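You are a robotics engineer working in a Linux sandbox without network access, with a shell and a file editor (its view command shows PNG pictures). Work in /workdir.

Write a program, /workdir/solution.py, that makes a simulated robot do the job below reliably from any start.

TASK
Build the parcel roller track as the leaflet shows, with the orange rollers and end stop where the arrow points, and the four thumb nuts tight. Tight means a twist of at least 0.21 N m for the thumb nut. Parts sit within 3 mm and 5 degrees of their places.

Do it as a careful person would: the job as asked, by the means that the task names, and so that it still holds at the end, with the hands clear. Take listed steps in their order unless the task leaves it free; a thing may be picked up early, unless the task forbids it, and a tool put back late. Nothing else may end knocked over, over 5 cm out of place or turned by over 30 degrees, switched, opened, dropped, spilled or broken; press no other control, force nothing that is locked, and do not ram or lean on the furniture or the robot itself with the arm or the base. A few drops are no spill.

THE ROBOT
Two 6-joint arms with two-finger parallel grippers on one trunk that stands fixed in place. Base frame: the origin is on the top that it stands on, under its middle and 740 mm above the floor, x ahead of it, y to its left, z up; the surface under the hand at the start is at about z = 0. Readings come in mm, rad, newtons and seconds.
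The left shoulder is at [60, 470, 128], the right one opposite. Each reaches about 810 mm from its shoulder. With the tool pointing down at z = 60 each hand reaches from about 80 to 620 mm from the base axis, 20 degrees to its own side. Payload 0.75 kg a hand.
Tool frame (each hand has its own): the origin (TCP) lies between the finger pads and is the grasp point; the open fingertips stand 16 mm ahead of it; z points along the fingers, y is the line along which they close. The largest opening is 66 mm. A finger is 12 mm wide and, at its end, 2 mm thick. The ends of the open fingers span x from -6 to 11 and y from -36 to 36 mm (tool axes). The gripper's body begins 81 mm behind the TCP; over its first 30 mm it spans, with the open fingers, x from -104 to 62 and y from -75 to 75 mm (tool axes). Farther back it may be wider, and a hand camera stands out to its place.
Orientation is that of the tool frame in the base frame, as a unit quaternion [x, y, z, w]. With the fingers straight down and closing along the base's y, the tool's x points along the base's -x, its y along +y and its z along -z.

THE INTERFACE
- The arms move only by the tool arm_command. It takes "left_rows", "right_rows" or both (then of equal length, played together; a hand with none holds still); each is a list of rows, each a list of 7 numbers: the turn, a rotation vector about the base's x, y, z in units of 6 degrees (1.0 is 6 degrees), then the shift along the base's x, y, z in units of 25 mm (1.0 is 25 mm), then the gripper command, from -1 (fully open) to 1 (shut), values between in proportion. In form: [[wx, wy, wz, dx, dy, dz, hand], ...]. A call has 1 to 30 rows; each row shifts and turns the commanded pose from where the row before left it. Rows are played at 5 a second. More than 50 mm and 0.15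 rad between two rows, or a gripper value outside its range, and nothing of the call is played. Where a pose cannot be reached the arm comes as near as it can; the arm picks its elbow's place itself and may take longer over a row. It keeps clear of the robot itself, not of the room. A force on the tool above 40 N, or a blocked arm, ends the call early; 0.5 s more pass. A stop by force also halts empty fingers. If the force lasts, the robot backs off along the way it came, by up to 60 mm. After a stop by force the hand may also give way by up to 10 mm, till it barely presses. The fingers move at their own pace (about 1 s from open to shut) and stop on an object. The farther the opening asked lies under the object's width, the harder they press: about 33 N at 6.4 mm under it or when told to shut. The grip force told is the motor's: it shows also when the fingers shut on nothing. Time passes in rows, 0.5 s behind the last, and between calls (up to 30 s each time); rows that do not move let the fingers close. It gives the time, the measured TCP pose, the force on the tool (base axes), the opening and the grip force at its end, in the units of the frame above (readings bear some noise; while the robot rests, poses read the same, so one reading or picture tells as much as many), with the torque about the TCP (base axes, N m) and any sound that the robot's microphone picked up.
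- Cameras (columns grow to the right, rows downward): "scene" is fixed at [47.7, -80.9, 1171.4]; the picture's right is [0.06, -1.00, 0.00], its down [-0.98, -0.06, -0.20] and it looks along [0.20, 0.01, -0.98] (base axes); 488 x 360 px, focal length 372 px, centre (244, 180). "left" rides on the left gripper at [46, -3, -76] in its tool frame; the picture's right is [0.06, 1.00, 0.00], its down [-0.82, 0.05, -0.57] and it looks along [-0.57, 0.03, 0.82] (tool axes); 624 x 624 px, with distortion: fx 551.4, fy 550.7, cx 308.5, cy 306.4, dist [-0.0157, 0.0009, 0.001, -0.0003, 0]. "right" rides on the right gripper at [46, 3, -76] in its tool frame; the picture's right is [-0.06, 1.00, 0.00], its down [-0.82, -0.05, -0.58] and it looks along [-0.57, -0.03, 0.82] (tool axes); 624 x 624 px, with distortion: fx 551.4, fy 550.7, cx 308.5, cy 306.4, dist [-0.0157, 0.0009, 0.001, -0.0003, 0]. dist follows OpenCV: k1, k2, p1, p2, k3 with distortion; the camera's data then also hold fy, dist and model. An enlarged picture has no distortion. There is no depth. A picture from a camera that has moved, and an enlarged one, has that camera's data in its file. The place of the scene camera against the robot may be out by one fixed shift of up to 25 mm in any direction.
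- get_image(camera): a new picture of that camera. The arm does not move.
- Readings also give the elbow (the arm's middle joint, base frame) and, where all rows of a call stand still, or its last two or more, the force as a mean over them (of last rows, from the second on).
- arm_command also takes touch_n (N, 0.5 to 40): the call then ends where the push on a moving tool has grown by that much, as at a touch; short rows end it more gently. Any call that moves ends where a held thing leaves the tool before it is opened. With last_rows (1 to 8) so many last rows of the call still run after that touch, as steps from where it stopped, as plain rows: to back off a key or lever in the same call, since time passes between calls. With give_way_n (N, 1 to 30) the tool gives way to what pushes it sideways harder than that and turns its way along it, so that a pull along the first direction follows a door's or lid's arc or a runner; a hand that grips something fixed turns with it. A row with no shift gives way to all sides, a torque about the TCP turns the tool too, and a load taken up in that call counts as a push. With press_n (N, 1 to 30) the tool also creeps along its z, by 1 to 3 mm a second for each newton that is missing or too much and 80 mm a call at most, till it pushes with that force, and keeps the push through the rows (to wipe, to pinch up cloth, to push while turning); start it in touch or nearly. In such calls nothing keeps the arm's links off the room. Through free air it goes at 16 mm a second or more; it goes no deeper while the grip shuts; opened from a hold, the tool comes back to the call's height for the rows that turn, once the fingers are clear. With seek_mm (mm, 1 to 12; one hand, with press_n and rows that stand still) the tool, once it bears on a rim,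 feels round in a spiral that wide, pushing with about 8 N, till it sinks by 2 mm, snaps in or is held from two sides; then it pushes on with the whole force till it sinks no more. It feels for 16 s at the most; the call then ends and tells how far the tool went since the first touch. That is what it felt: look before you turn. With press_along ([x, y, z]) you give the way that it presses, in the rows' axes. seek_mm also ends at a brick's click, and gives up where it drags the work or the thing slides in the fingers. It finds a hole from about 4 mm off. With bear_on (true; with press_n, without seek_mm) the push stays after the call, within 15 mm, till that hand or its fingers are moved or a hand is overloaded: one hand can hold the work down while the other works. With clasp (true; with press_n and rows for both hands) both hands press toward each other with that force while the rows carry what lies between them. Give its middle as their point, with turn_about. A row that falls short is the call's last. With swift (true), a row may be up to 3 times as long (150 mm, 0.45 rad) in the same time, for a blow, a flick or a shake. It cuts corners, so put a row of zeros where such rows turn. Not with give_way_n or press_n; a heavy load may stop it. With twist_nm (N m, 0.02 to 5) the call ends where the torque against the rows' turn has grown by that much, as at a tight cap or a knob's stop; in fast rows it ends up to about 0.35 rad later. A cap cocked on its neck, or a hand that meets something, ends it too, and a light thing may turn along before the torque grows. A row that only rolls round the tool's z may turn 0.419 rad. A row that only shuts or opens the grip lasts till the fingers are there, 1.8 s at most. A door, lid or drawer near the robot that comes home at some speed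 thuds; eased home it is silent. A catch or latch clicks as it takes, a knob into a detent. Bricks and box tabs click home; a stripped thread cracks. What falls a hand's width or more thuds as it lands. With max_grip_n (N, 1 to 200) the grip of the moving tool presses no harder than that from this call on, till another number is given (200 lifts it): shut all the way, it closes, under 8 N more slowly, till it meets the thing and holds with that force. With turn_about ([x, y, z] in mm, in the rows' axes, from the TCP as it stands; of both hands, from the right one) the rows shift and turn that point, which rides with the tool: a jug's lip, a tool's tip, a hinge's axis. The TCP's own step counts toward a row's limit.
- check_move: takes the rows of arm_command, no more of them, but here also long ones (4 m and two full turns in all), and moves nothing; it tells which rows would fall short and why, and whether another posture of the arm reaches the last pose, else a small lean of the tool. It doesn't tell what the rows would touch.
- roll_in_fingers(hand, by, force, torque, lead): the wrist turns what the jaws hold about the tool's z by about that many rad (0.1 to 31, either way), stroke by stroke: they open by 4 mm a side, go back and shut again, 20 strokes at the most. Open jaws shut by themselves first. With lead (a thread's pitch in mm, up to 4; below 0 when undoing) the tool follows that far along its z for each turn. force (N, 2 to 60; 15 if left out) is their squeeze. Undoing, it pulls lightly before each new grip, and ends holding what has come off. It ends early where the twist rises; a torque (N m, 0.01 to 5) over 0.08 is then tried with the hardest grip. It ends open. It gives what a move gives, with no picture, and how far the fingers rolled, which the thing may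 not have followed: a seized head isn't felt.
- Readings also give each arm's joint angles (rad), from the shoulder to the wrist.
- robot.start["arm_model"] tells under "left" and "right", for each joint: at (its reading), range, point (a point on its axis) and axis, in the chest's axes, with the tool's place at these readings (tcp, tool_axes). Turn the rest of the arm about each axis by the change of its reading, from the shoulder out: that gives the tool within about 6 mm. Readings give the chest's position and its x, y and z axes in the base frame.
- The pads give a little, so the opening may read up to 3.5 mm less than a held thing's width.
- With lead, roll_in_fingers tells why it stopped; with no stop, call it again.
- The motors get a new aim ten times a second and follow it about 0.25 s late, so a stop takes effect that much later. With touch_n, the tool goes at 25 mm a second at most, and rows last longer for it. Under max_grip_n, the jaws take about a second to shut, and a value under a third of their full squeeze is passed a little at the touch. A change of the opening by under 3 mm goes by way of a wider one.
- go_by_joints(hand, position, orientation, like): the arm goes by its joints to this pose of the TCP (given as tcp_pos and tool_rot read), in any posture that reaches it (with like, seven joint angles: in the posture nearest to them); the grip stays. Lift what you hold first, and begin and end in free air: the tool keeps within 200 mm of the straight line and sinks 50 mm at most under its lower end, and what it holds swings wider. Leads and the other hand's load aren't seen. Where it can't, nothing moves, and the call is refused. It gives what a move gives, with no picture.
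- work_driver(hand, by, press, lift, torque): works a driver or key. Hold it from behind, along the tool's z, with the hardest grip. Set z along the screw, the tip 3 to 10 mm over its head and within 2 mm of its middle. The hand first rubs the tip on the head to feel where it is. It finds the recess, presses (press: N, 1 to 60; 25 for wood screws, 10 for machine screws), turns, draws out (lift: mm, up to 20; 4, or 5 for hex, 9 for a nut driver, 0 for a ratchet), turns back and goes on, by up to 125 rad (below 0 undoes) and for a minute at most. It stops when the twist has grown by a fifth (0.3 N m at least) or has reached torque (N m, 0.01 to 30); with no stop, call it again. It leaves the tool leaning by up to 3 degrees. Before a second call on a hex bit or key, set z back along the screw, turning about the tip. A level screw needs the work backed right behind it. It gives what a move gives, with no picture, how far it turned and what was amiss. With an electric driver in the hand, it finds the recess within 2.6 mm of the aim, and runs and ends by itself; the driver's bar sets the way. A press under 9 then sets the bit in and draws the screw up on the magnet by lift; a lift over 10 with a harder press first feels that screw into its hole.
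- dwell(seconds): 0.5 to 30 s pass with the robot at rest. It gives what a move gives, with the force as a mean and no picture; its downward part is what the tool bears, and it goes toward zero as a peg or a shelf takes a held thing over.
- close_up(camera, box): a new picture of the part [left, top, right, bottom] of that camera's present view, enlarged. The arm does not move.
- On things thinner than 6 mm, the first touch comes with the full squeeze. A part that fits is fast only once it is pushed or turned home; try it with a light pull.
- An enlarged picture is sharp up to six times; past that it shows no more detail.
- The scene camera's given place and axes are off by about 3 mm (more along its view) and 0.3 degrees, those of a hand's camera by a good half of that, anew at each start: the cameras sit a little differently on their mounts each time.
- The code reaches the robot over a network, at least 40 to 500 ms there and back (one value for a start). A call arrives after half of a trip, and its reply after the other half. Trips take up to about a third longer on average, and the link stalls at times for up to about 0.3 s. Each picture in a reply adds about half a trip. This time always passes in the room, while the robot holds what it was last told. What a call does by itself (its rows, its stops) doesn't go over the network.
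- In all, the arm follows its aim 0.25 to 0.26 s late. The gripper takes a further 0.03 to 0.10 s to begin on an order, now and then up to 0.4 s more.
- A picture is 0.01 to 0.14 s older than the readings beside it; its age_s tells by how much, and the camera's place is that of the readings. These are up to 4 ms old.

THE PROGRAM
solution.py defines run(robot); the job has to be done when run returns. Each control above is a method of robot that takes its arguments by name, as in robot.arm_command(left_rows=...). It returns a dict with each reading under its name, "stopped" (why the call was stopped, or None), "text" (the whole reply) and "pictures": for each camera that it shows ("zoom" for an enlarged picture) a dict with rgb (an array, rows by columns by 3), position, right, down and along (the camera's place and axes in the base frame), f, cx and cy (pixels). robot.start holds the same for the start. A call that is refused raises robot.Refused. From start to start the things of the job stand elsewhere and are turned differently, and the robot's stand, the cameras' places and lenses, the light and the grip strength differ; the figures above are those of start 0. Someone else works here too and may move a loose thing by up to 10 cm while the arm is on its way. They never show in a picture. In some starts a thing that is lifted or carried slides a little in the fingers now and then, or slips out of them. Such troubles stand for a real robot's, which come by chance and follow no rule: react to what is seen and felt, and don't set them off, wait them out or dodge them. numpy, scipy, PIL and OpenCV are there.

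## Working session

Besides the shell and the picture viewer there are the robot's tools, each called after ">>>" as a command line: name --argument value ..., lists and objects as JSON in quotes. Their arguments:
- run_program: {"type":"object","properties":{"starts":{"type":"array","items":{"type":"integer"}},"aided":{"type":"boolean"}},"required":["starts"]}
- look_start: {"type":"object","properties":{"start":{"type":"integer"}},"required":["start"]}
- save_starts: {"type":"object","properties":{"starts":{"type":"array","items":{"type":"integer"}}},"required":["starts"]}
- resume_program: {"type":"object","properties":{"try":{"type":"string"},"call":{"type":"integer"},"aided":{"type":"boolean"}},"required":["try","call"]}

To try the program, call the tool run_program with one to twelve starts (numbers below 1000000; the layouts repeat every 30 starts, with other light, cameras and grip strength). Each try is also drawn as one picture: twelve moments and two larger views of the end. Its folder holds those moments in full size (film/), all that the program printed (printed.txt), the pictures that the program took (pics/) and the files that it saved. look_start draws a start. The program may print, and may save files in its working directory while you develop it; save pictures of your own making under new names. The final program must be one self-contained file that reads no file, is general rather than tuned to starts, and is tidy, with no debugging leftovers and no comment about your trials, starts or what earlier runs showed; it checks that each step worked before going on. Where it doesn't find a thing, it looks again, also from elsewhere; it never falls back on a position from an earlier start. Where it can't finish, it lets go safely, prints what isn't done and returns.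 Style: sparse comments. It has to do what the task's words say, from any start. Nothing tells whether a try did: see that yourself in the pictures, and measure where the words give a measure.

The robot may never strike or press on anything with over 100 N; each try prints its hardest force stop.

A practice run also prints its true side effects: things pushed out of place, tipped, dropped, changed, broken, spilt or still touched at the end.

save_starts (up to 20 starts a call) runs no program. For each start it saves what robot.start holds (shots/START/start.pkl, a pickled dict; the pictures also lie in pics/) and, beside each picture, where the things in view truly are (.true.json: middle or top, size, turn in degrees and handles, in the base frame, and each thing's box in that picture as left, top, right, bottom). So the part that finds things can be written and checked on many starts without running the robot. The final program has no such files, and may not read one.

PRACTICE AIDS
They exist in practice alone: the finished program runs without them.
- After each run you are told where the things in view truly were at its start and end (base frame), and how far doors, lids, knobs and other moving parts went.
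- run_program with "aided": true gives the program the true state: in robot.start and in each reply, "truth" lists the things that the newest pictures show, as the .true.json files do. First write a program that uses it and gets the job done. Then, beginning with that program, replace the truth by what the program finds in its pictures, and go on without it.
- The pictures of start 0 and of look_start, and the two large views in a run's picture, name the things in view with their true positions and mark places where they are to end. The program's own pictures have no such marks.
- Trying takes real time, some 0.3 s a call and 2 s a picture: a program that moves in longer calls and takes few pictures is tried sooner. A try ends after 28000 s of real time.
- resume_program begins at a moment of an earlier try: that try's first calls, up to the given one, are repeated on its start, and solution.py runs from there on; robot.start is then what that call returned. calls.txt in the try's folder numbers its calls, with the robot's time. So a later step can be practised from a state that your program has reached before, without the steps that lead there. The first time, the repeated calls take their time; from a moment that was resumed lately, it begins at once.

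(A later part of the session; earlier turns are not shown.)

View /workdir/view/a.png

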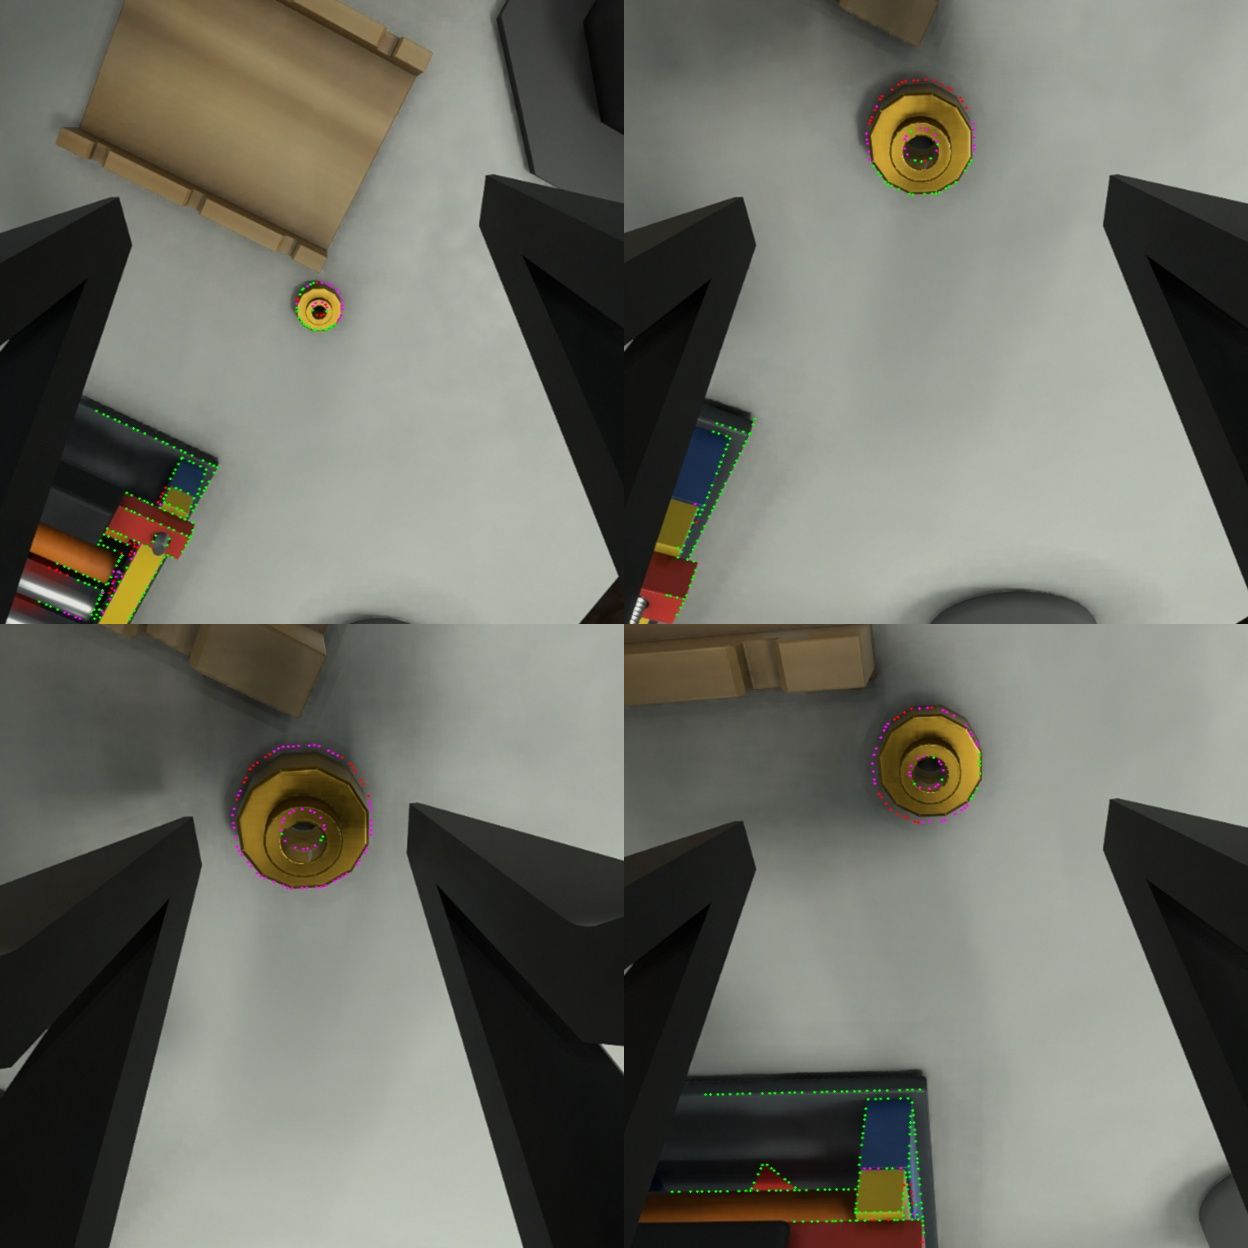

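```bash
cd /workdir && for f in runs/033_start19 runs/035_start10 runs/035_start22; do echo "## $f"; grep -n -B4 -A12 "^Trying again: the .* left the tool" $f/log.txt | grep -vE "^[0-9]+-      (g|rise)|slide|^--|\[[0-9]+\] arm" | cut -c1-110 | grep -E "pick|Trying|acquire|line|width"; done; sed -n 414,520p runs/035_start22/log.txt | grep -v "^      g" | cut -c1-150
```

```text
## runs/033_start19
363-   width 15.00
367:Trying again: the right arm stopped in row 1 (left hand): the held thing left the tool; the commanded pose
375-   line (array([391., 394.,  22.]), array([-1.  , -0.04,  0.01]))
404-   width 15.20
407:Trying again: the left arm stopped in row 1 (left hand): the held thing left the tool; the commanded pose 
419-   line (array([392., 389.,  21.]), array([-1.  , -0.05,  0.01]))
## runs/035_start10
63-   width 17.20
65:Trying again: the right arm stopped in row 6 (right hand): the held thing left the tool; the commanded pose
72-   line (array([ 388., -221.,   25.]), array([-1.  , -0.01,  0.02]))
77-   line (array([ 386., -223.,   19.]), array([-1.  , -0.01,  0.01]))
433-   width 25.00
435:Trying again: the right arm stopped in row 6 (right hand): the held thing left the tool; the commanded pos
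443-   line (array([468.,  39.,  61.]), array([-0.42,  0.13,  0.9 ]))
## runs/035_start22
421-   width 24.90
423-Trying again: the end stop is not to be seen in the fingers
425:Trying again: the left arm stopped in row 1 (right hand): the held thing left the tool; the commanded pose
434-   line (array([445., -52.,  61.]), array([-0.43,  0.18,  0.88]))
  pick stop at [ 467. -107.   -0.] cost 12.4: right x0 face0 tilt10 relay(320,0)
   v491 r sh0.78 bed(179.9 15.8 102.47) stop 108:0.93 low:
   v494 r sh0.78 bed(179.9 15.8 102.47) stop 126:0.95 low:
   width 24.90
      rise498 z84.6 f[ 1.  0. -2.]
Trying again: the end stop is not to be seen in the fingers
   [500] arm_command stopped=stopped in row 1 (right hand): the held thing left the tool | 
Trying again: the left arm stopped in row 1 (right hand): the held thing left the tool; the commanded pose is now the measured one
      rise504 z111.1 f[ 0.  0. -2.]
      rise505 z118.1 f[ 0. -0. -2.]
      rise506 z125.5 f[-1. -1. -1.]
== stop call 507 t 762 lost ['stop']
   v521 s sh0.74 bed(180.0 15.6 102.47)  low:rai0.36 ora0.22 ora0.47
   slide 0 1.00
   slide 0 1.00
   slide 0 1.00
   line (array([445., -52.,  61.]), array([-0.43,  0.18,  0.88]))
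   v525 r sh0.82 bed(180.0 15.6 102.48)  low:rai0.49
   slide 2 0.59
   slide 4 0.56
   slide 4 0.57
   line (array([ 465., -112.,   14.]), array([ 0.11,  0.99, -0.  ]))
   v528 r sh0.83 bed(180.0 15.6 102.48)  low:
   slide 4 0.79
   slide 4 0.82
   slide 6 0.80
   line (array([ 465., -113.,   14.]), array([0.11, 0.99, 0.  ]))
   v531 r sh0.80 bed(180.0 15.6 102.48)  low:
   slide 8 0.98
   slide 10 0.92
   slide 6 0.88
   line (array([ 465., -114.,   14.]), array([0.11, 0.99, 0.01]))
   acquire stop True [ 465. -113.    1.]
   acquire stop True [ 466. -113.    0.]
  pick stop at [ 466. -113.    0.] cost 12.4: right x0 face0 tilt10 relay(320,0)
   v534 r sh0.74 bed(179.9 15.4 102.47) stop 111:0.87 low:
   v537 r sh0.69 bed(179.9 15.4 102.47) stop 128:0.86 low:
   width 25.10
      rise546 z27.6 f[-0. -0. -4.]
      rise549 z25.4 f[-0.  1. -3.]
      rise550 z30.6 f[ 1.  0. -3.]
      rise551 z35.8 f[-0.  1. -2.]
      rise552 z41.9 f[ 1.  0. -3.]
      rise553 z47.4 f[ 1. -0. -2.]
      rise554 z52.3 f[ 0.  0. -3.]
      rise555 z57.0 f[-1.  0. -3.]
      rise556 z61.4 f[ 0.  1. -2.]
      rise557 z66.2 f[ 0.  0. -3.]
      rise558 z70.3 f[-0. -1. -3.]
      rise559 z76.4 f[-1.  0. -2.]
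Trying again: the end stop sticks
      rise562 z102.2 f[ 1.  0. -2.]
      rise563 z109.8 f[-1. -0. -2.]
      rise564 z114.7 f[ 0.  0. -3.]
      rise565 z121.9 f[-1.  0. -2.]
== stop call 566 t 857 lost ['stop']
   v578 s sh0.73 bed(179.9 15.4 102.46)  low:rai0.32 ora0.22 ora0.44
   slide 0 1.00
   slide 0 1.00
   slide 0 1.00
   line (array([445., -52.,  60.]), array([-0.44,  0.18,  0.88]))
   v582 r sh0.83 bed(179.9 15.4 102.46)  low:
   slide -2 0.61
   slide -2 0.59
   slide -2 0.59
   line (array([ 463., -113.,   14.]), array([-0.15, -0.99,  0.  ]))
   v585 r sh0.83 bed(179.9 15.4 102.47)  low:
   slide -2 0.83
   slide -2 0.76
   slide -2 0.76
   line (array([ 463., -114.,   14.]), array([-0.15, -0.99, -0.  ]))
   v588 r sh0.81 bed(179.9 15.4 102.46)  low:
   slide -2 0.87
   slide -4 0.86
   slide -4 0.86
   line (array([ 463., -115.,   14.]), array([-0.14, -0.99, -0.01]))
   acquire stop True [ 463. -113.    1.]
   acquire stop True [ 463. -113.   -0.]
  pick stop at [ 463. -113.   -0.] cost 12.4: right x0 face0 tilt10 relay(320,0)
   v591 r sh0.72 bed(179.8 15.2 102.45) stop 109:0.85 low:
   v594 r sh0.66 bed(179.8 15.2 102.45) stop 126:0.84 low:
   width 24.70
      rise601 z34.1 f[ 5.  4. -1.]
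      rise602 z42.3 f[ 0.  1. -4.]
      rise603 z51.4 f[ 1.  1. -3.]
      rise604 z59.4 f[ 0.  1. -4.]
```

```bash
cd /workdir; wc -l src/*.py; ls dev | head -100; cat dev/mk.sh; cat dev/b.sh
```

```text
    94 src/a_base.py
   200 src/b_shapes.py
   187 src/c_view.py
   184 src/d_arm.py
   354 src/e_world.py
   239 src/f_find.py
   270 src/g_plan.py
   196 src/h_rig.py
   648 src/i_job.py
  2372 total
008_start0.pkl
008_start19.pkl
008_start3.pkl
008_start8.pkl
__pycache__
b.sh
c1.py
c2.py
dims.py
e1.py
ed.py
ex.py
f1.py
f2.py
g0.py
g1.py
g2.pkl
g2.py
g3.pkl
g3.py
g4.py
hook.py
k0.py
l.sh
lib.py
m1.py
m2.py
m3.py
m4.py
m5.py
m6.py
m7.py
mk.sh
mont.py
n1.py
n2.py
n3.py
n4.py
names.py
s1.py
s2.py
s3.py
s4.py
show.py
sl.py
st.py
t1.py
t10.py
t2.py
t20.py
t21.py
t22.py
t23.py
t24.py
t25.py
t3.py
t30.py
t31.py
t32.py
t33.py
t34.py
t35.py
t36.py
t37.py
t38.py
t39.py
t4.py
t5.py
t6.py
t7.py
t8.py
t9.py
th.py
v0.py
x1.py
x2.py
x3.py
x4.py
x5.py
x6.py
x7.py
zoom.py
#!/bin/bash
# usage: mk.sh [extra python file]
cd /workdir; cat src/*.py > solution.py
printf '\nVERBOSE = True\nRESUME = None\nEXPERIMENT = lambda job: job.build()\n' >> solution.py
cat dev/hook.py >> solution.py
[ -n "$1" ] && cat "$1" >> solution.py
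python3 -c "import ast;ast.parse(open('/workdir/solution.py').read())"
#!/bin/bash
# usage: b.sh NNN -> troubles in each start
for d in /workdir/runs/$1_*; do echo "## $(basename $d) $(grep -E '^==' $d/log.txt | tail -1)"; grep -nE "^(Try|   \[|\S*Error|\S*Trouble|Not|Giv|While)|relay|handover" $d/log.txt | grep -v "torque grew" | cut -c1-${2:-130} | awk '{k=$0; sub(/^[0-9]+:/,"",k); if (k!=last) print; last=k}' | head -${3:-14}; done
```

```bash
cd /workdir; cat src/a_base.py src/b_shapes.py src/c_view.py
```

```text
"""Builds the parcel roller track. Lengths are in mm, angles in rad."""
import os
from collections import namedtuple

os.environ.setdefault('OPENBLAS_NUM_THREADS', '1')

import cv2
import numpy as np
from scipy.linalg import block_diag
from scipy.optimize import linear_sum_assignment
from scipy.spatial import ConvexHull
from scipy.spatial.distance import cdist
from scipy.spatial.transform import Rotation

cv2.setNumThreads(1)
PI = np.pi
DEG = PI / 180


# ---------------------------------------------------------------- poses

def pose(p=(0, 0, 0), R=None):
    T = np.eye(4)
    T[:3, 3] = p
    if R is not None:
        T[:3, :3] = R
    return T


def turn(axis, angle):
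    """Rotation about x, y or z, or a stack of them."""
    i, j = {'x': (1, 2), 'y': (2, 0), 'z': (0, 1)}[axis]
    T = np.tile(np.eye(4), np.shape(angle) + (1, 1))
    T[..., i, i] = T[..., j, j] = np.cos(angle)
    T[..., j, i] = np.sin(angle)
    T[..., i, j] = -np.sin(angle)
    return T


def shift(x=0., y=0., z=0.):
    return pose((x, y, z))


def flat(x, y, z, yaw):
    return shift(x, y, z) @ turn('z', yaw)


def inv(T):
    return np.linalg.inv(T)


def exp6(x):
    return pose(x[:3], cv2.Rodrigues(np.array(x[3:], float))[0])


def log6(T):
    return np.r_[T[:3, 3], Rotation.from_matrix(T[:3, :3]).as_rotvec()]


def apply(T, X):
    return np.asarray(X, float) @ np.swapaxes(T[..., :3, :3], -1, -2) + (T[:3, 3] if T.ndim == 2 else T[..., None, :3, 3])


def adjoint(T):
    """Maps a small motion in the frame T to the same motion about the base's origin."""
    R, A = T[:3, :3], np.zeros((6, 6))
    A[:3, :3] = A[3:, 3:] = R
    A[:3, 3:] = np.cross(T[:3, 3], R.T).T
    return A


def norm(v):
    return np.linalg.norm(v, axis=-1)


def unit(v):
    return v / np.maximum(norm(v), 1e-12)[..., None]


def wrap(a):
    return (a + PI) % (2 * PI) - PI


def yaw_of(T):
    return np.arctan2(T[1, 0], T[0, 0])


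def between(A, B, t):
    """Poses on the straight way from A to B."""
    d = log6(inv(A) @ B)
    return np.array([A @ exp6(d * k) for k in t])


DOWN = turn('y', PI)


# ---------------------------------------------------------------- the kit

TABLE, GREY, RED, BLUE, YELLOW, BLACK, STEEL, ORANGE, WOOD, BRASS, ROBOT, HOLE = range(12)
CORNER, ROD, DECAL = range(3)
# Under its thread, a stud widens in a step.
STUD_X, STUD_Y, STUD_TOP, STUD_STEP = 142., 60., 78., 62.7
PITCH, TIGHT, FIRM = 1.25, .21, .36
NOTCHES = 36. * np.arange(-3, 4)
RACK_HEIGHT = 23.6
AXES = {'x': np.eye(3)[[1, 2, 0]], 'y': np.array([[1., 0, 0], [0, 0, 1], [0, -1, 0]]), 'z': np.eye(3)}


def circle(r, centre=(0, 0), n=32):
    a = np.arange(n) * 2 * PI / n
    return r * np.c_[np.cos(a), np.sin(a)] + centre


def rect(x0, x1, y0, y1):
    return np.array([[x0, y0], [x1, y0], [x1, y1], [x0, y1]], float)


def prism(poly, lo, hi, axis='z'):
    return np.array([[*p, z] for p in poly for z in (lo, hi)]) @ AXES[axis]


class Shape:
    """Convex solids, which hide and block, and the edges that a camera sees."""

    def __init__(self, rough=.17):
        self.solids, self.edges, self.boxes, self.rounding = [], [], [], []
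        self.rough = rough

    def solid(self, points, material, axis='z', radius=0.):
        planes = np.unique(ConvexHull(points).equations.round(5), axis=0)
        self.solids.append((planes[:, :3], -planes[:, 3], material))
        self.boxes.append([np.min(points, 0), np.max(points, 0)])
        self.rounding.append((AXES[axis], radius))
        return self

    def edge(self, a, b, n1, n2, material, kind, radius=0.):
        self.edges.append(np.r_[a, b, n1, n2, material, kind, radius])

    def outline(self, poly, lo, hi, material, radius, axis='z', sides=True, bottom=True):
        M = AXES[axis]
        d = unit(np.roll(poly, -1, 0) - poly)
        n = np.c_[d[:, 1], -d[:, 0], 0 * d[:, 0]] @ M
        for i, (a, b) in enumerate(zip(poly, np.roll(poly, -1, 0))):
            for z, face in [(hi, M[2])] + [(lo, -M[2])] * bottom:
                self.edge(np.r_[a, z] @ M, np.r_[b, z] @ M, n[i], face, material, CORNER, radius)
            if sides and d[i - 1, 0] * d[i, 1] > d[i - 1, 1] * d[i, 0]:
                self.edge(np.r_[a, lo] @ M, np.r_[a, hi] @ M, n[i - 1], n[i], material, CORNER, radius)
        return self

    def box(self, x, y, height, material, radius, bottom=True):
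        poly = rect(-x, x, -y, y)
        return self.solid(prism(poly, 0, height), material).outline(poly, 0, height, material, radius, bottom=bottom)

    def rod(self, r, lo, hi, material, radius, centre=(0, 0), axis='z'):
        M = AXES[axis]
        self.solid(prism(circle(1.02 * r, centre, 12), lo, hi, axis), material, axis, r)
        for a, b in (lo, hi), (hi, lo):
            self.edge(np.r_[centre, a] @ M, np.r_[centre, b] @ M, M[0], M[1], material, ROD, r)
        return self if radius is None else self.outline(circle(r, centre), lo, hi, material, radius, axis, sides=False)

    def stud(self, centre):
        rim = np.c_[circle(3, centre, 24), np.full(24, STUD_TOP)]
        for a, b in zip(rim, np.roll(rim, -1, 0)):
            self.edge(a, b, unit(np.cross(unit(b - a), [0, 0, 1]) + [0, 0, 1]), [0, 0, 1], STEEL, CORNER)
        return self.rod(3.9, 10, STUD_TOP - 2, STEEL, None, centre).solid(prism(circle(3.1, centre, 8), 70, STUD_TOP), STEEL)

    def decal(self, poly, z, material, up=1):
        for a, b in zip(poly, np.roll(poly, -1, 0)):
            d = unit(b - a)
            self.edge(np.r_[a, z], np.r_[b, z], [0, 0, up], [d[1], -d[0], 0], material, DECAL)
        return self

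    def holes(self, r, xs, top):
        for x in xs:
            self.decal(circle(r, (x, 0)), top, HOLE).decal(circle(r, (x, 0)), 0, HOLE, -1)
        return self

    def done(self):
        self.boxes = np.array(self.boxes)
        self.lo, self.hi = self.boxes[:, 0].min(0), self.boxes[:, 1].max(0)
        self.middle, self.size = (self.lo + self.hi) / 2, norm(self.hi - self.lo) / 2
        if self.edges:
            E = np.array(self.edges)
            length = norm(E[:, 3:6] - E[:, :3])
            n = np.maximum(1, length.round()).astype(int)
            t = np.concatenate([(np.arange(k) + .5) / k for k in n])[:, None]
            self.E, self.step = np.repeat(E, n, 0), np.repeat(length / n, n)
            self.X = self.E[:, :3] * (1 - t) + self.E[:, 3:6] * t
            self.tangent = unit(self.E[:, 3:6] - self.E[:, :3])
            self.rank = np.arange(len(t)) * 0.6180339887 % 1
            self.skin = self.X[self.rank < self.step / 12]
        return self

    def contour(self, k, eye):
        """The edge points k seen from eye: place, outward direction, whether shown, whether an inner crease."""
        E, X = self.E[k], self.X[k]
        n1, n2, kind, r = E[:, 6:9], E[:, 9:12], E[:, 13:14], E[:, 14:]
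        v = unit(eye - X)
        f1, f2 = (n1 * v).sum(1, keepdims=True), (n2 * v).sum(1, keepdims=True)
        crease = (kind == CORNER) & (f1 > 0) & (f2 > 0)
        out = unit(np.cross(self.tangent[k], v))
        side = (out * np.where(crease, n1 - n2, np.where(kind == DECAL, n2, n1 + n2))).sum(1, keepdims=True)
        out = np.where((side < 0) & (kind != ROD), -out, out)
        shown = (kind == ROD) | (f1 > .15 * (kind == DECAL)) | (kind == CORNER) & (f2 > 0)
        X = X - (kind == CORNER) * r * (n1 + n2) / (1 + (n1 * n2).sum(1, keepdims=True))
        shown &= ~crease | ~np.isin(E[:, 12:13], (BLACK, BRASS))
        return X + r * np.where(crease, unit(n1 + n2), out), out, shown[:, 0], crease[:, 0]


def bed_shape():
    arrow = np.array([[-108.3, -10], [52.7, -10], [52.7, -29.7], [113.1, 0], [52.7, 29.7], [52.7, 10], [-108.3, 10]])
    s = Shape().box(160, 75, 10, GREY, .9, bottom=False).decal(arrow, 10.35, RED)
    s.solid(prism(arrow[[0, 1, 5, 6]], 1, 10.35), RED).solid(prism(arrow[2:5], 1, 10.35), RED)
    for centre in rect(-STUD_X, STUD_X, -STUD_Y, STUD_Y):
        s.stud(centre)
    return s.done()


def rail_shape():
    w, c, floor = 3.5, 1.5, 19.7
    poly = [(-156, 0), (156, 0), (156, 30)]
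    for x in NOTCHES[::-1]:
        poly += [(x + w + c, 30), (x + w, 30 - c), (x + w, floor), (x - w, floor), (x - w, 30 - c), (x - w - c, 30)]
    s = Shape().outline(np.array(poly + [(-156, 30)], float), -9, 9, BLUE, .55, 'y')
    s.solid(prism(rect(-156, 156, -9, 9), 0, floor), BLUE)
    for a, b in zip(np.r_[-156, NOTCHES + w], np.r_[NOTCHES - w, 156]):
        tooth = [(a, floor), (b, floor), (b, 30 - c), (b - c * (b < 156), 30), (a + c * (a > -156), 30), (a, 30 - c)]
        s.solid(prism(tooth, -9, 9, 'y'), BLUE)
    return s.holes(4.75, (-STUD_X, STUD_X), 30).done()


def roller_shape(material):
    s = Shape(.25).rod(10, -46.1, 46.1, material, .6, axis='x').rod(9, -49.1, 49.1, BLACK, .4, axis='x')
    return s.rod(3, -66, 66, STEEL, .4, axis='x').done()


def nut_shape():
    head = circle(14, n=12) @ turn('z', 15 * DEG)[:2, :2]
    s = Shape(.3).solid(prism(head, 5, 15), BRASS, radius=14).outline(head, 5, 15, BRASS, .3)
    return s.rod(7.7, 0, 5, BRASS, .1).decal(circle(4.3), 15, HOLE).done()


def block(x0, x1, y0, y1, z0, z1, material=ROBOT, shape=None):
    return (shape or Shape()).solid(prism(rect(x0, x1, y0, y1), z0, z1), material)


SHAPES = {
    'bed': bed_shape(),
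    'rail': rail_shape(),
    'steel': roller_shape(STEEL),
    'orange': roller_shape(ORANGE),
    'bar': Shape().box(156, 8, 16, YELLOW, .5).holes(4.75, (-STUD_X, STUD_X), 16).done(),
    'stop': Shape().box(74, 9, 12, RED, .5).box(30, 13, 24, BLACK, 3, bottom=False).holes(4.75, (-STUD_Y, STUD_Y), 12).done(),
    'spacer': Shape().rod(9.5, 0, 12, BLACK, .4).holes(4.65, [0], 12).done(),
    'nut': nut_shape(),
}
COUNT = {'bed': 1, 'rail': 2, 'bar': 2, 'stop': 1, 'orange': 2, 'steel': 5, 'nut': 4, 'spacer': 2}
NAMES = {'rail': 'notched rail', 'steel': 'steel roller', 'orange': 'brake roller', 'bar': 'guide bar', 'stop': 'end stop',
         'spacer': 'spacer', 'nut': 'thumb nut'}
GOALS = {
    'rail': [shift(0, y, 10.6) for y in (-STUD_Y, STUD_Y)],
    'steel': [flat(x, 0, 33.3, PI / 2) for x in NOTCHES[:5]],
    'orange': [flat(x, 0, 33.3, PI / 2) for x in NOTCHES[5:]],
    'bar': [shift(0, y, 40.6) for y in (-STUD_Y, STUD_Y)],
    'stop': [flat(STUD_X, 0, 56.6, PI / 2)],
    'spacer': [shift(-STUD_X, y, 56.6) for y in (-STUD_Y, STUD_Y)],
    'nut': [shift(x, y, 68.6) for x, y in rect(-STUD_X, STUD_X, -STUD_Y, STUD_Y)],
}
ROLLERS, ROUND = ('steel', 'orange'), ('spacer', 'nut')
BEAMS = {'rail': BLUE, 'bar': YELLOW, 'stop': RED}
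# For each kind, the sections to hold it by: width, bottom, top, the fingertips' height over the bottom, offsets along it.
SECTIONS = {'rail': [(18, 0, 30, 6, (0, 18, -18, 54, -54, 90, -90))], 'bar': [(16, 0, 16, 4, (0, 18, -18, 54, -54, 90, -90))],
            'stop': [(26, 0, 24, 5, (0, 12, -12)), (18, 0, 12, 3, (48, -48))], 'steel': [(20, -10, 10, 2, (0,))],
            'orange': [(20, -10, 10, 2, (0,))], 'spacer': [(19, 0, 12, 2.5, (0,))], 'nut': [(27, 0, 15, 3, (0,))]}
RACK = block(-66, 66, -29, 29, 0, 6, WOOD)
RACK = block(52, 62, -29, 29, 0, 27, WOOD, block(-62, -52, -29, 29, 0, 27, WOOD, RACK)).done()
MAST = Shape().rod(50, 0, 55, ROBOT, None).rod(37, 0, 105, ROBOT, None).rod(19, 0, 700, ROBOT, None).done()
FOOT = Shape().rod(112, 0, 40, ROBOT, None).rod(62, 0, 175, ROBOT, None).done()
LEAFLET = block(0, 150, -216, 216, 0, 320).done()

# A finger's cross-sections in the tool frame: z, x from, x to, inner y, outer y.
FINGER = np.array([[16, -3, 8, 0, 2], [-36, -22, 24, 3.8, 23.5], [-54, -29, 29, 5.3, 26.5], [-81, -21, 21, 7, 26.5]])
PALM = block(-30, 30, -77, 77, -125, -81, shape=block(-40, 40, -40, 40, -245, -125))
PALM = block(-128, -30, -26, 26, -142, -84, shape=block(30, 62, -12, 12, -92, -66, shape=PALM)).done()
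LINK = block(-36, 36, -36, 36, 0, 300, shape=block(-60, 60, -50, 50, -55, 55)).done()


def finger_shape(side, grow=1.2):
    points = [[x, side * y, z + grow] for z, x0, x1, y0, y1 in FINGER
              for x in (x0 - grow, x1 + grow) for y in (y0 - grow / 2, y1 + grow)]
    return Shape().solid(np.array(points), ROBOT).done()


FINGERS = {side: finger_shape(side) for side in (-1, 1)}


# ---------------------------------------------------------------- pictures

# For each material, the ranges of log(red/green), log(blue/green) and brightness, with the table as white.
LOOK = np.float32([
    [-.12, .16, -.22, .12, .40, 1.5],
    [-.20, .08, -.08, .20, .12, .72],
    [.60, 1.5, -.30, .20, .15, 1.1],
    [-.95, -.25, .35, 1.0, .08, .95],
    [.03, .36, -1.5, -.55, .20, 1.3],
    [-.20, .20, -.20, .20, .00, .36],
    [-.25, .30, -.45, .25, .22, 2.2],
    [.50, 1.1, -1.3, -.45, .20, 1.2],
    [.12, .42, -.58, -.22, .18, 1.1],
    [.15, .55, -1.5, -.55, .18, 1.3],
    [-.20, .20, -.20, .20, .00, .45],
    [-2., 2.0, -2.0, 2.0, .00, 2.0]])


def traits(colour):
    q = np.log(np.maximum(colour, 0) + np.float32(.04))
    return q[..., 0] - q[..., 1], q[..., 2] - q[..., 1], (colour[..., 0] + colour[..., 1] + colour[..., 2]) / 3


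def likeness(seen, material, give=(.12, .12, .1)):
    B = LOOK[material]
    return np.exp(-.5 * sum((np.maximum(np.maximum(B[..., 2 * i] - t, t - B[..., 2 * i + 1]), 0) / give[i]) ** 2
                            for i, t in enumerate(seen)))


def cast(eye, rays, bodies):
    """Depth, material and body that each ray meets first."""
    depth = eye[2] / np.maximum(-rays[:, 2], 1e-6)
    material, who = np.zeros(len(rays), int), np.full(len(rays), -1)
    ahead = unit(rays)
    for i, (shape, T) in enumerate(bodies):
        c = apply(T, shape.middle) - eye
        k = np.flatnonzero(ahead @ c >= np.sqrt(c @ c - shape.size ** 2)) if norm(c) > shape.size else np.arange(len(rays))
        o, d = (eye - T[:3, 3]) @ T[:3, :3], rays[k] @ T[:3, :3] + 1e-9
        t0, t1 = (shape.lo - o) / d, (shape.hi - o) / d
        inside = np.maximum(np.minimum(t0, t1).max(1), 0) < np.maximum(t0, t1).min(1)
        k, d = k[inside], d[inside]
        for normals, offsets, m in shape.solids if len(k) else ():
            slope = normals @ d.T + 1e-12
            t = (offsets - normals @ o)[:, None] / slope
            near, far = np.where(slope < 0, t, 0).max(0), np.where(slope > 0, t, 1e9).min(0)
            hit = (near > 0) & (near < far) & (near < depth[k])
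            depth[k[hit]], material[k[hit]], who[k[hit]] = near[hit], m, i
    return depth, material, who


class View:
    def __init__(self, camera, picture):
        self.camera, self.rgb = camera, np.asarray(picture['rgb'], np.uint8)
        self.size = np.array(self.rgb.shape[1::-1])
        self.f = np.array([picture['f'], picture.get('fy') or picture['f']], float)
        self.c = np.array([picture['cx'], picture['cy']]) - .5
        self.k = np.zeros(5) if picture.get('dist') is None else np.array(picture['dist'], float)
        U, _, V = np.linalg.svd(np.c_[picture['right'], picture['down'], picture['along']])
        self.given = pose(picture['position'], U @ V)

    def pixels(self, Xc):
        x = Xc[..., :2] / np.maximum(Xc[..., 2:], 1e-3)
        r2, p = np.minimum((x * x).sum(-1, keepdims=True), 4), self.k[[3, 2]]
        return (x * (1 + r2 * (self.k[0] + r2 * self.k[1]) + 2 * (x @ p)[..., None]) + r2 * p) * self.f + self.c

    def rays(self, u):
        x = np.c_[(u - self.c) / self.f, np.ones(len(u))]
        for _ in range(2):
            x[:, :2] += (u - self.pixels(x)) / self.f
        return x

    def within(self, u, margin=4):
        return ((u >= margin) & (u <= self.size - 1 - margin)).all(-1)

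    def balance(self, Tc, bodies, white):
        """Scales the colours so that the table is white; gives the table's colour."""
        u = np.stack(np.meshgrid(*[np.linspace(3, n - 4, 36).astype(int) for n in self.size]), -1).reshape(-1, 2)
        rays = self.rays(u) @ Tc[:3, :3].T
        depth, _, who = cast(Tc[:3, 3], rays, bodies)
        X = Tc[:3, 3] + rays * depth[:, None]
        colour = self.rgb[u[:, 1], u[:, 0]] + 1.
        tinted = colour / (white if white is not None else colour.mean())
        plain = (who < 0) & (abs(X[:, 0] - 280) < 280) & (abs(X[:, 1]) < 560) & (colour.min(1) > 12)
        plain &= np.ptp(tinted, axis=1) < (.35 if white is None else .18) * tinted.mean(1)
        if white is not None:
            plain &= tinted.mean(1) > .68
        if plain.sum() > 60 or white is None:
            colour = colour[plain if plain.any() else ...]
            level = colour.sum(1)
            white = np.median(colour[(level >= np.percentile(level, 55)) & (level <= np.percentile(level, 92))], 0)
        self.image = (self.rgb / white).astype(np.float32)
        return white

    def samples(self, Tc, bodies, wanted, gap=7):
        """Points on those edges of the wanted bodies that this picture should show."""
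        found = [np.zeros((0, 12))]
        for i in wanted:
            shape, T = bodies[i]
            M = inv(Tc) @ T
            centre = apply(M, shape.middle)
            reach = shape.size * self.f[0] / max(centre[2] - shape.size, 1)
            if centre[2] < -shape.size or centre[2] > shape.size and not self.within(self.pixels(centre), -1.5 * reach):
                continue
            spacing = np.clip(shape.size * self.f[0] / max(centre[2], 20) / 8, 2, gap)
            k = np.flatnonzero(shape.rank < self.f[0] / np.maximum(apply(M, shape.X)[:, 2], 20) * shape.step / spacing)
            X, out, shown, crease = shape.contour(k, inv(M)[:3, 3])
            Xc = apply(M, X)
            u = self.pixels(Xc)
            along = 10 * (self.pixels(apply(M, X + .1 * shape.tangent[k])) - u)
            n = unit(along[:, ::-1] * [1, -1])
            n *= np.sign(((self.pixels(apply(M, X + .1 * out)) - u) * n).sum(1, keepdims=True))
            keep = shown & (Xc[:, 2] > 20) & self.within(u) & (shape.rank[k] < norm(along) * shape.step[k] / spacing)
            found.append(np.c_[np.full(len(k), i), X, u, n, Xc[:, 2], crease, shape.E[k, 12:14]][keep])
        A = np.vstack(found)
        body, u, n, z, material, kind = A[:, 0], A[:, 4:6], A[:, 6:8], A[:, 8], A[:, 10], A[:, 11]
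        off = n * np.maximum(2.5, .6 * self.f[0] / z)[:, None]
        depth, met, who = (a.reshape(3, -1) for a in
                           cast(Tc[:3, 3], self.rays(np.vstack([u - off, u + off, u])) @ Tc[:3, :3].T, bodies))
        keep = (who[0] == body) & ((met[0] == material) | (kind == DECAL)) & ((met[1] == material) == (A[:, 9] > 0))
        keep &= (depth[2] > z - np.where(kind == ROD, 12, 4)) & ((depth[1] > z - 3) | (who[1] == body))
        S = dict(body=body.astype(int), X=A[:, 1:4], u=u, n=n, z=z, inner=material.astype(int), outer=met[1])
        return {name: a[keep] for name, a in S.items()}

    def match(self, S, u, reach):
        """Looks across each sample for its edge, up to reach pixels from u; gives the offsets and how well they fit."""
        R = int(np.ceil(reach.max()))
        k = np.arange(-R - 3, R + 4, dtype=np.float32)
        u, n = np.float32(u), np.float32(S['n'])
        P = sum(cv2.remap(self.image, u[:, :1] + n[:, :1] * k + a * n[:, 1:], u[:, 1:] + n[:, 1:] * k - a * n[:, :1],
                          cv2.INTER_LINEAR, borderMode=cv2.BORDER_REPLICATE) for a in (-1.2, 0, 1.2)) / 3
        slope = np.sqrt(((P[:, 2:] - P[:, :-2]) ** 2).sum(2)) / 2
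        before, g, after = slope[:, 1:-3], slope[:, 2:-2], slope[:, 3:-1]
        i, j = np.nonzero((g >= before) & (g > after) & (g > .012) & (abs(k[3:-3]) <= reach[:, None] + .5))
        inner, outer, beyond = S['inner'][i], S['outer'][i], traits(P[i, j + 6])
        fits = likeness(beyond, outer)
        distinct = (inner != outer) & (inner != STEEL) & (inner != HOLE) & (outer != STEEL)
        fits = np.where(distinct, np.maximum(fits, .3) * (1.05 - likeness(beyond, inner) * (1 - fits)),
                        np.maximum(fits, .3 * (inner == STEEL)))
        fits *= likeness(traits(P[i, j]), inner) * g[i, j] / (g[i, j] + .04)
        score = np.zeros(g.shape)
        score[i, j] = fits * np.exp(-.6 * (k[3:-3][j] / reach[i]) ** 2)
        i, j = np.arange(len(g)), score.argmax(1)
        a, b, c = before[i, j], g[i, j], after[i, j]
        return j - R + np.clip(.5 * (a - c) / np.minimum(a - 2 * b + c, -1e-6), -.5, .5), score[i, j] * (score[i, j] > .08)

    def best_shift(self, sets, reach):
        """Of several sets of samples, the one that a shift of up to reach pixels lays best on the picture."""
        step = int(np.clip(reach // 16, 2, 6))
        R = int(reach // step) + 1
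        small = traits(cv2.resize(self.image, None, fx=1 / step, fy=1 / step, interpolation=cv2.INTER_AREA))
        maps = [np.pad(likeness(small, m), R + 4, constant_values=.3) for m in range(HOLE)]
        best = (-1, 0, np.zeros(2))
        for index, S in enumerate(sets):
            k = np.flatnonzero((S['inner'] != S['outer']) & (S['inner'] != HOLE))
            k = k[::len(k) // 300 + 1]
            a, b = ((S['u'][k] + s * (step + 1) * S['n'][k] + .5) // step + 4 for s in (-1, 1))
            total = np.zeros((2 * R + 1,) * 2)
            for (x, y), (p, q), m in zip(a.astype(int), b.astype(int), S['inner'][k]):
                total += maps[m][y:y + 2 * R + 1, x:x + 2 * R + 1] * (1 - maps[m][q:q + 2 * R + 1, p:p + 2 * R + 1])
            total /= len(k) + 10
            if total.max() > best[0]:
                best = (total.max(), index, (np.array(np.unravel_index(total.argmax(), total.shape))[::-1] - R) * step)
        return best

    def from_above(self, Tc, xs, ys, z):
        """The picture laid on the level plane at height z, and where it covers that plane."""
        M = inv(Tc).astype(np.float32)
        Xc = np.float32(xs)[:, None, None] * M[:3, 0] + np.float32(ys)[None, :, None] * M[:3, 1] + (z * M[:3, 2] + M[:3, 3])
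        u = self.pixels(Xc).astype(np.float32)
        return cv2.remap(self.image, u, None, cv2.INTER_LINEAR), self.within(u, 1) & (Xc[..., 2] > 30)


def stitch(whole, tiles):
    """One large picture from enlarged parts of a fixed camera's view."""
    views = [View('scene', t) for t in tiles]
    f = views[0].f[0]
    corners = np.array([[(-v.c * f / v.f), ((v.size - v.c) * f / v.f)] for v in views])
    centre, size = -corners[:, 0].min(0), np.ptp(corners.reshape(-1, 2), axis=0).astype(int)
    rgb = np.zeros((size[1], size[0], 3), np.uint8)
    for v in [View('scene', whole)] + views:
        s = f / v.f[0]
        M = np.c_[s * np.eye(2), centre - s * v.c]
        cover = cv2.warpAffine(np.full(v.rgb.shape[:2], 255, np.uint8), M, tuple(size)) == 255
        rgb[cover] = cv2.warpAffine(v.rgb, M, tuple(size), flags=cv2.INTER_CUBIC, borderMode=cv2.BORDER_REPLICATE)[cover]
    return View('scene', dict(whole, rgb=rgb, f=f, fy=f, dist=None, cx=centre[0] + .5, cy=centre[1] + .5))
```

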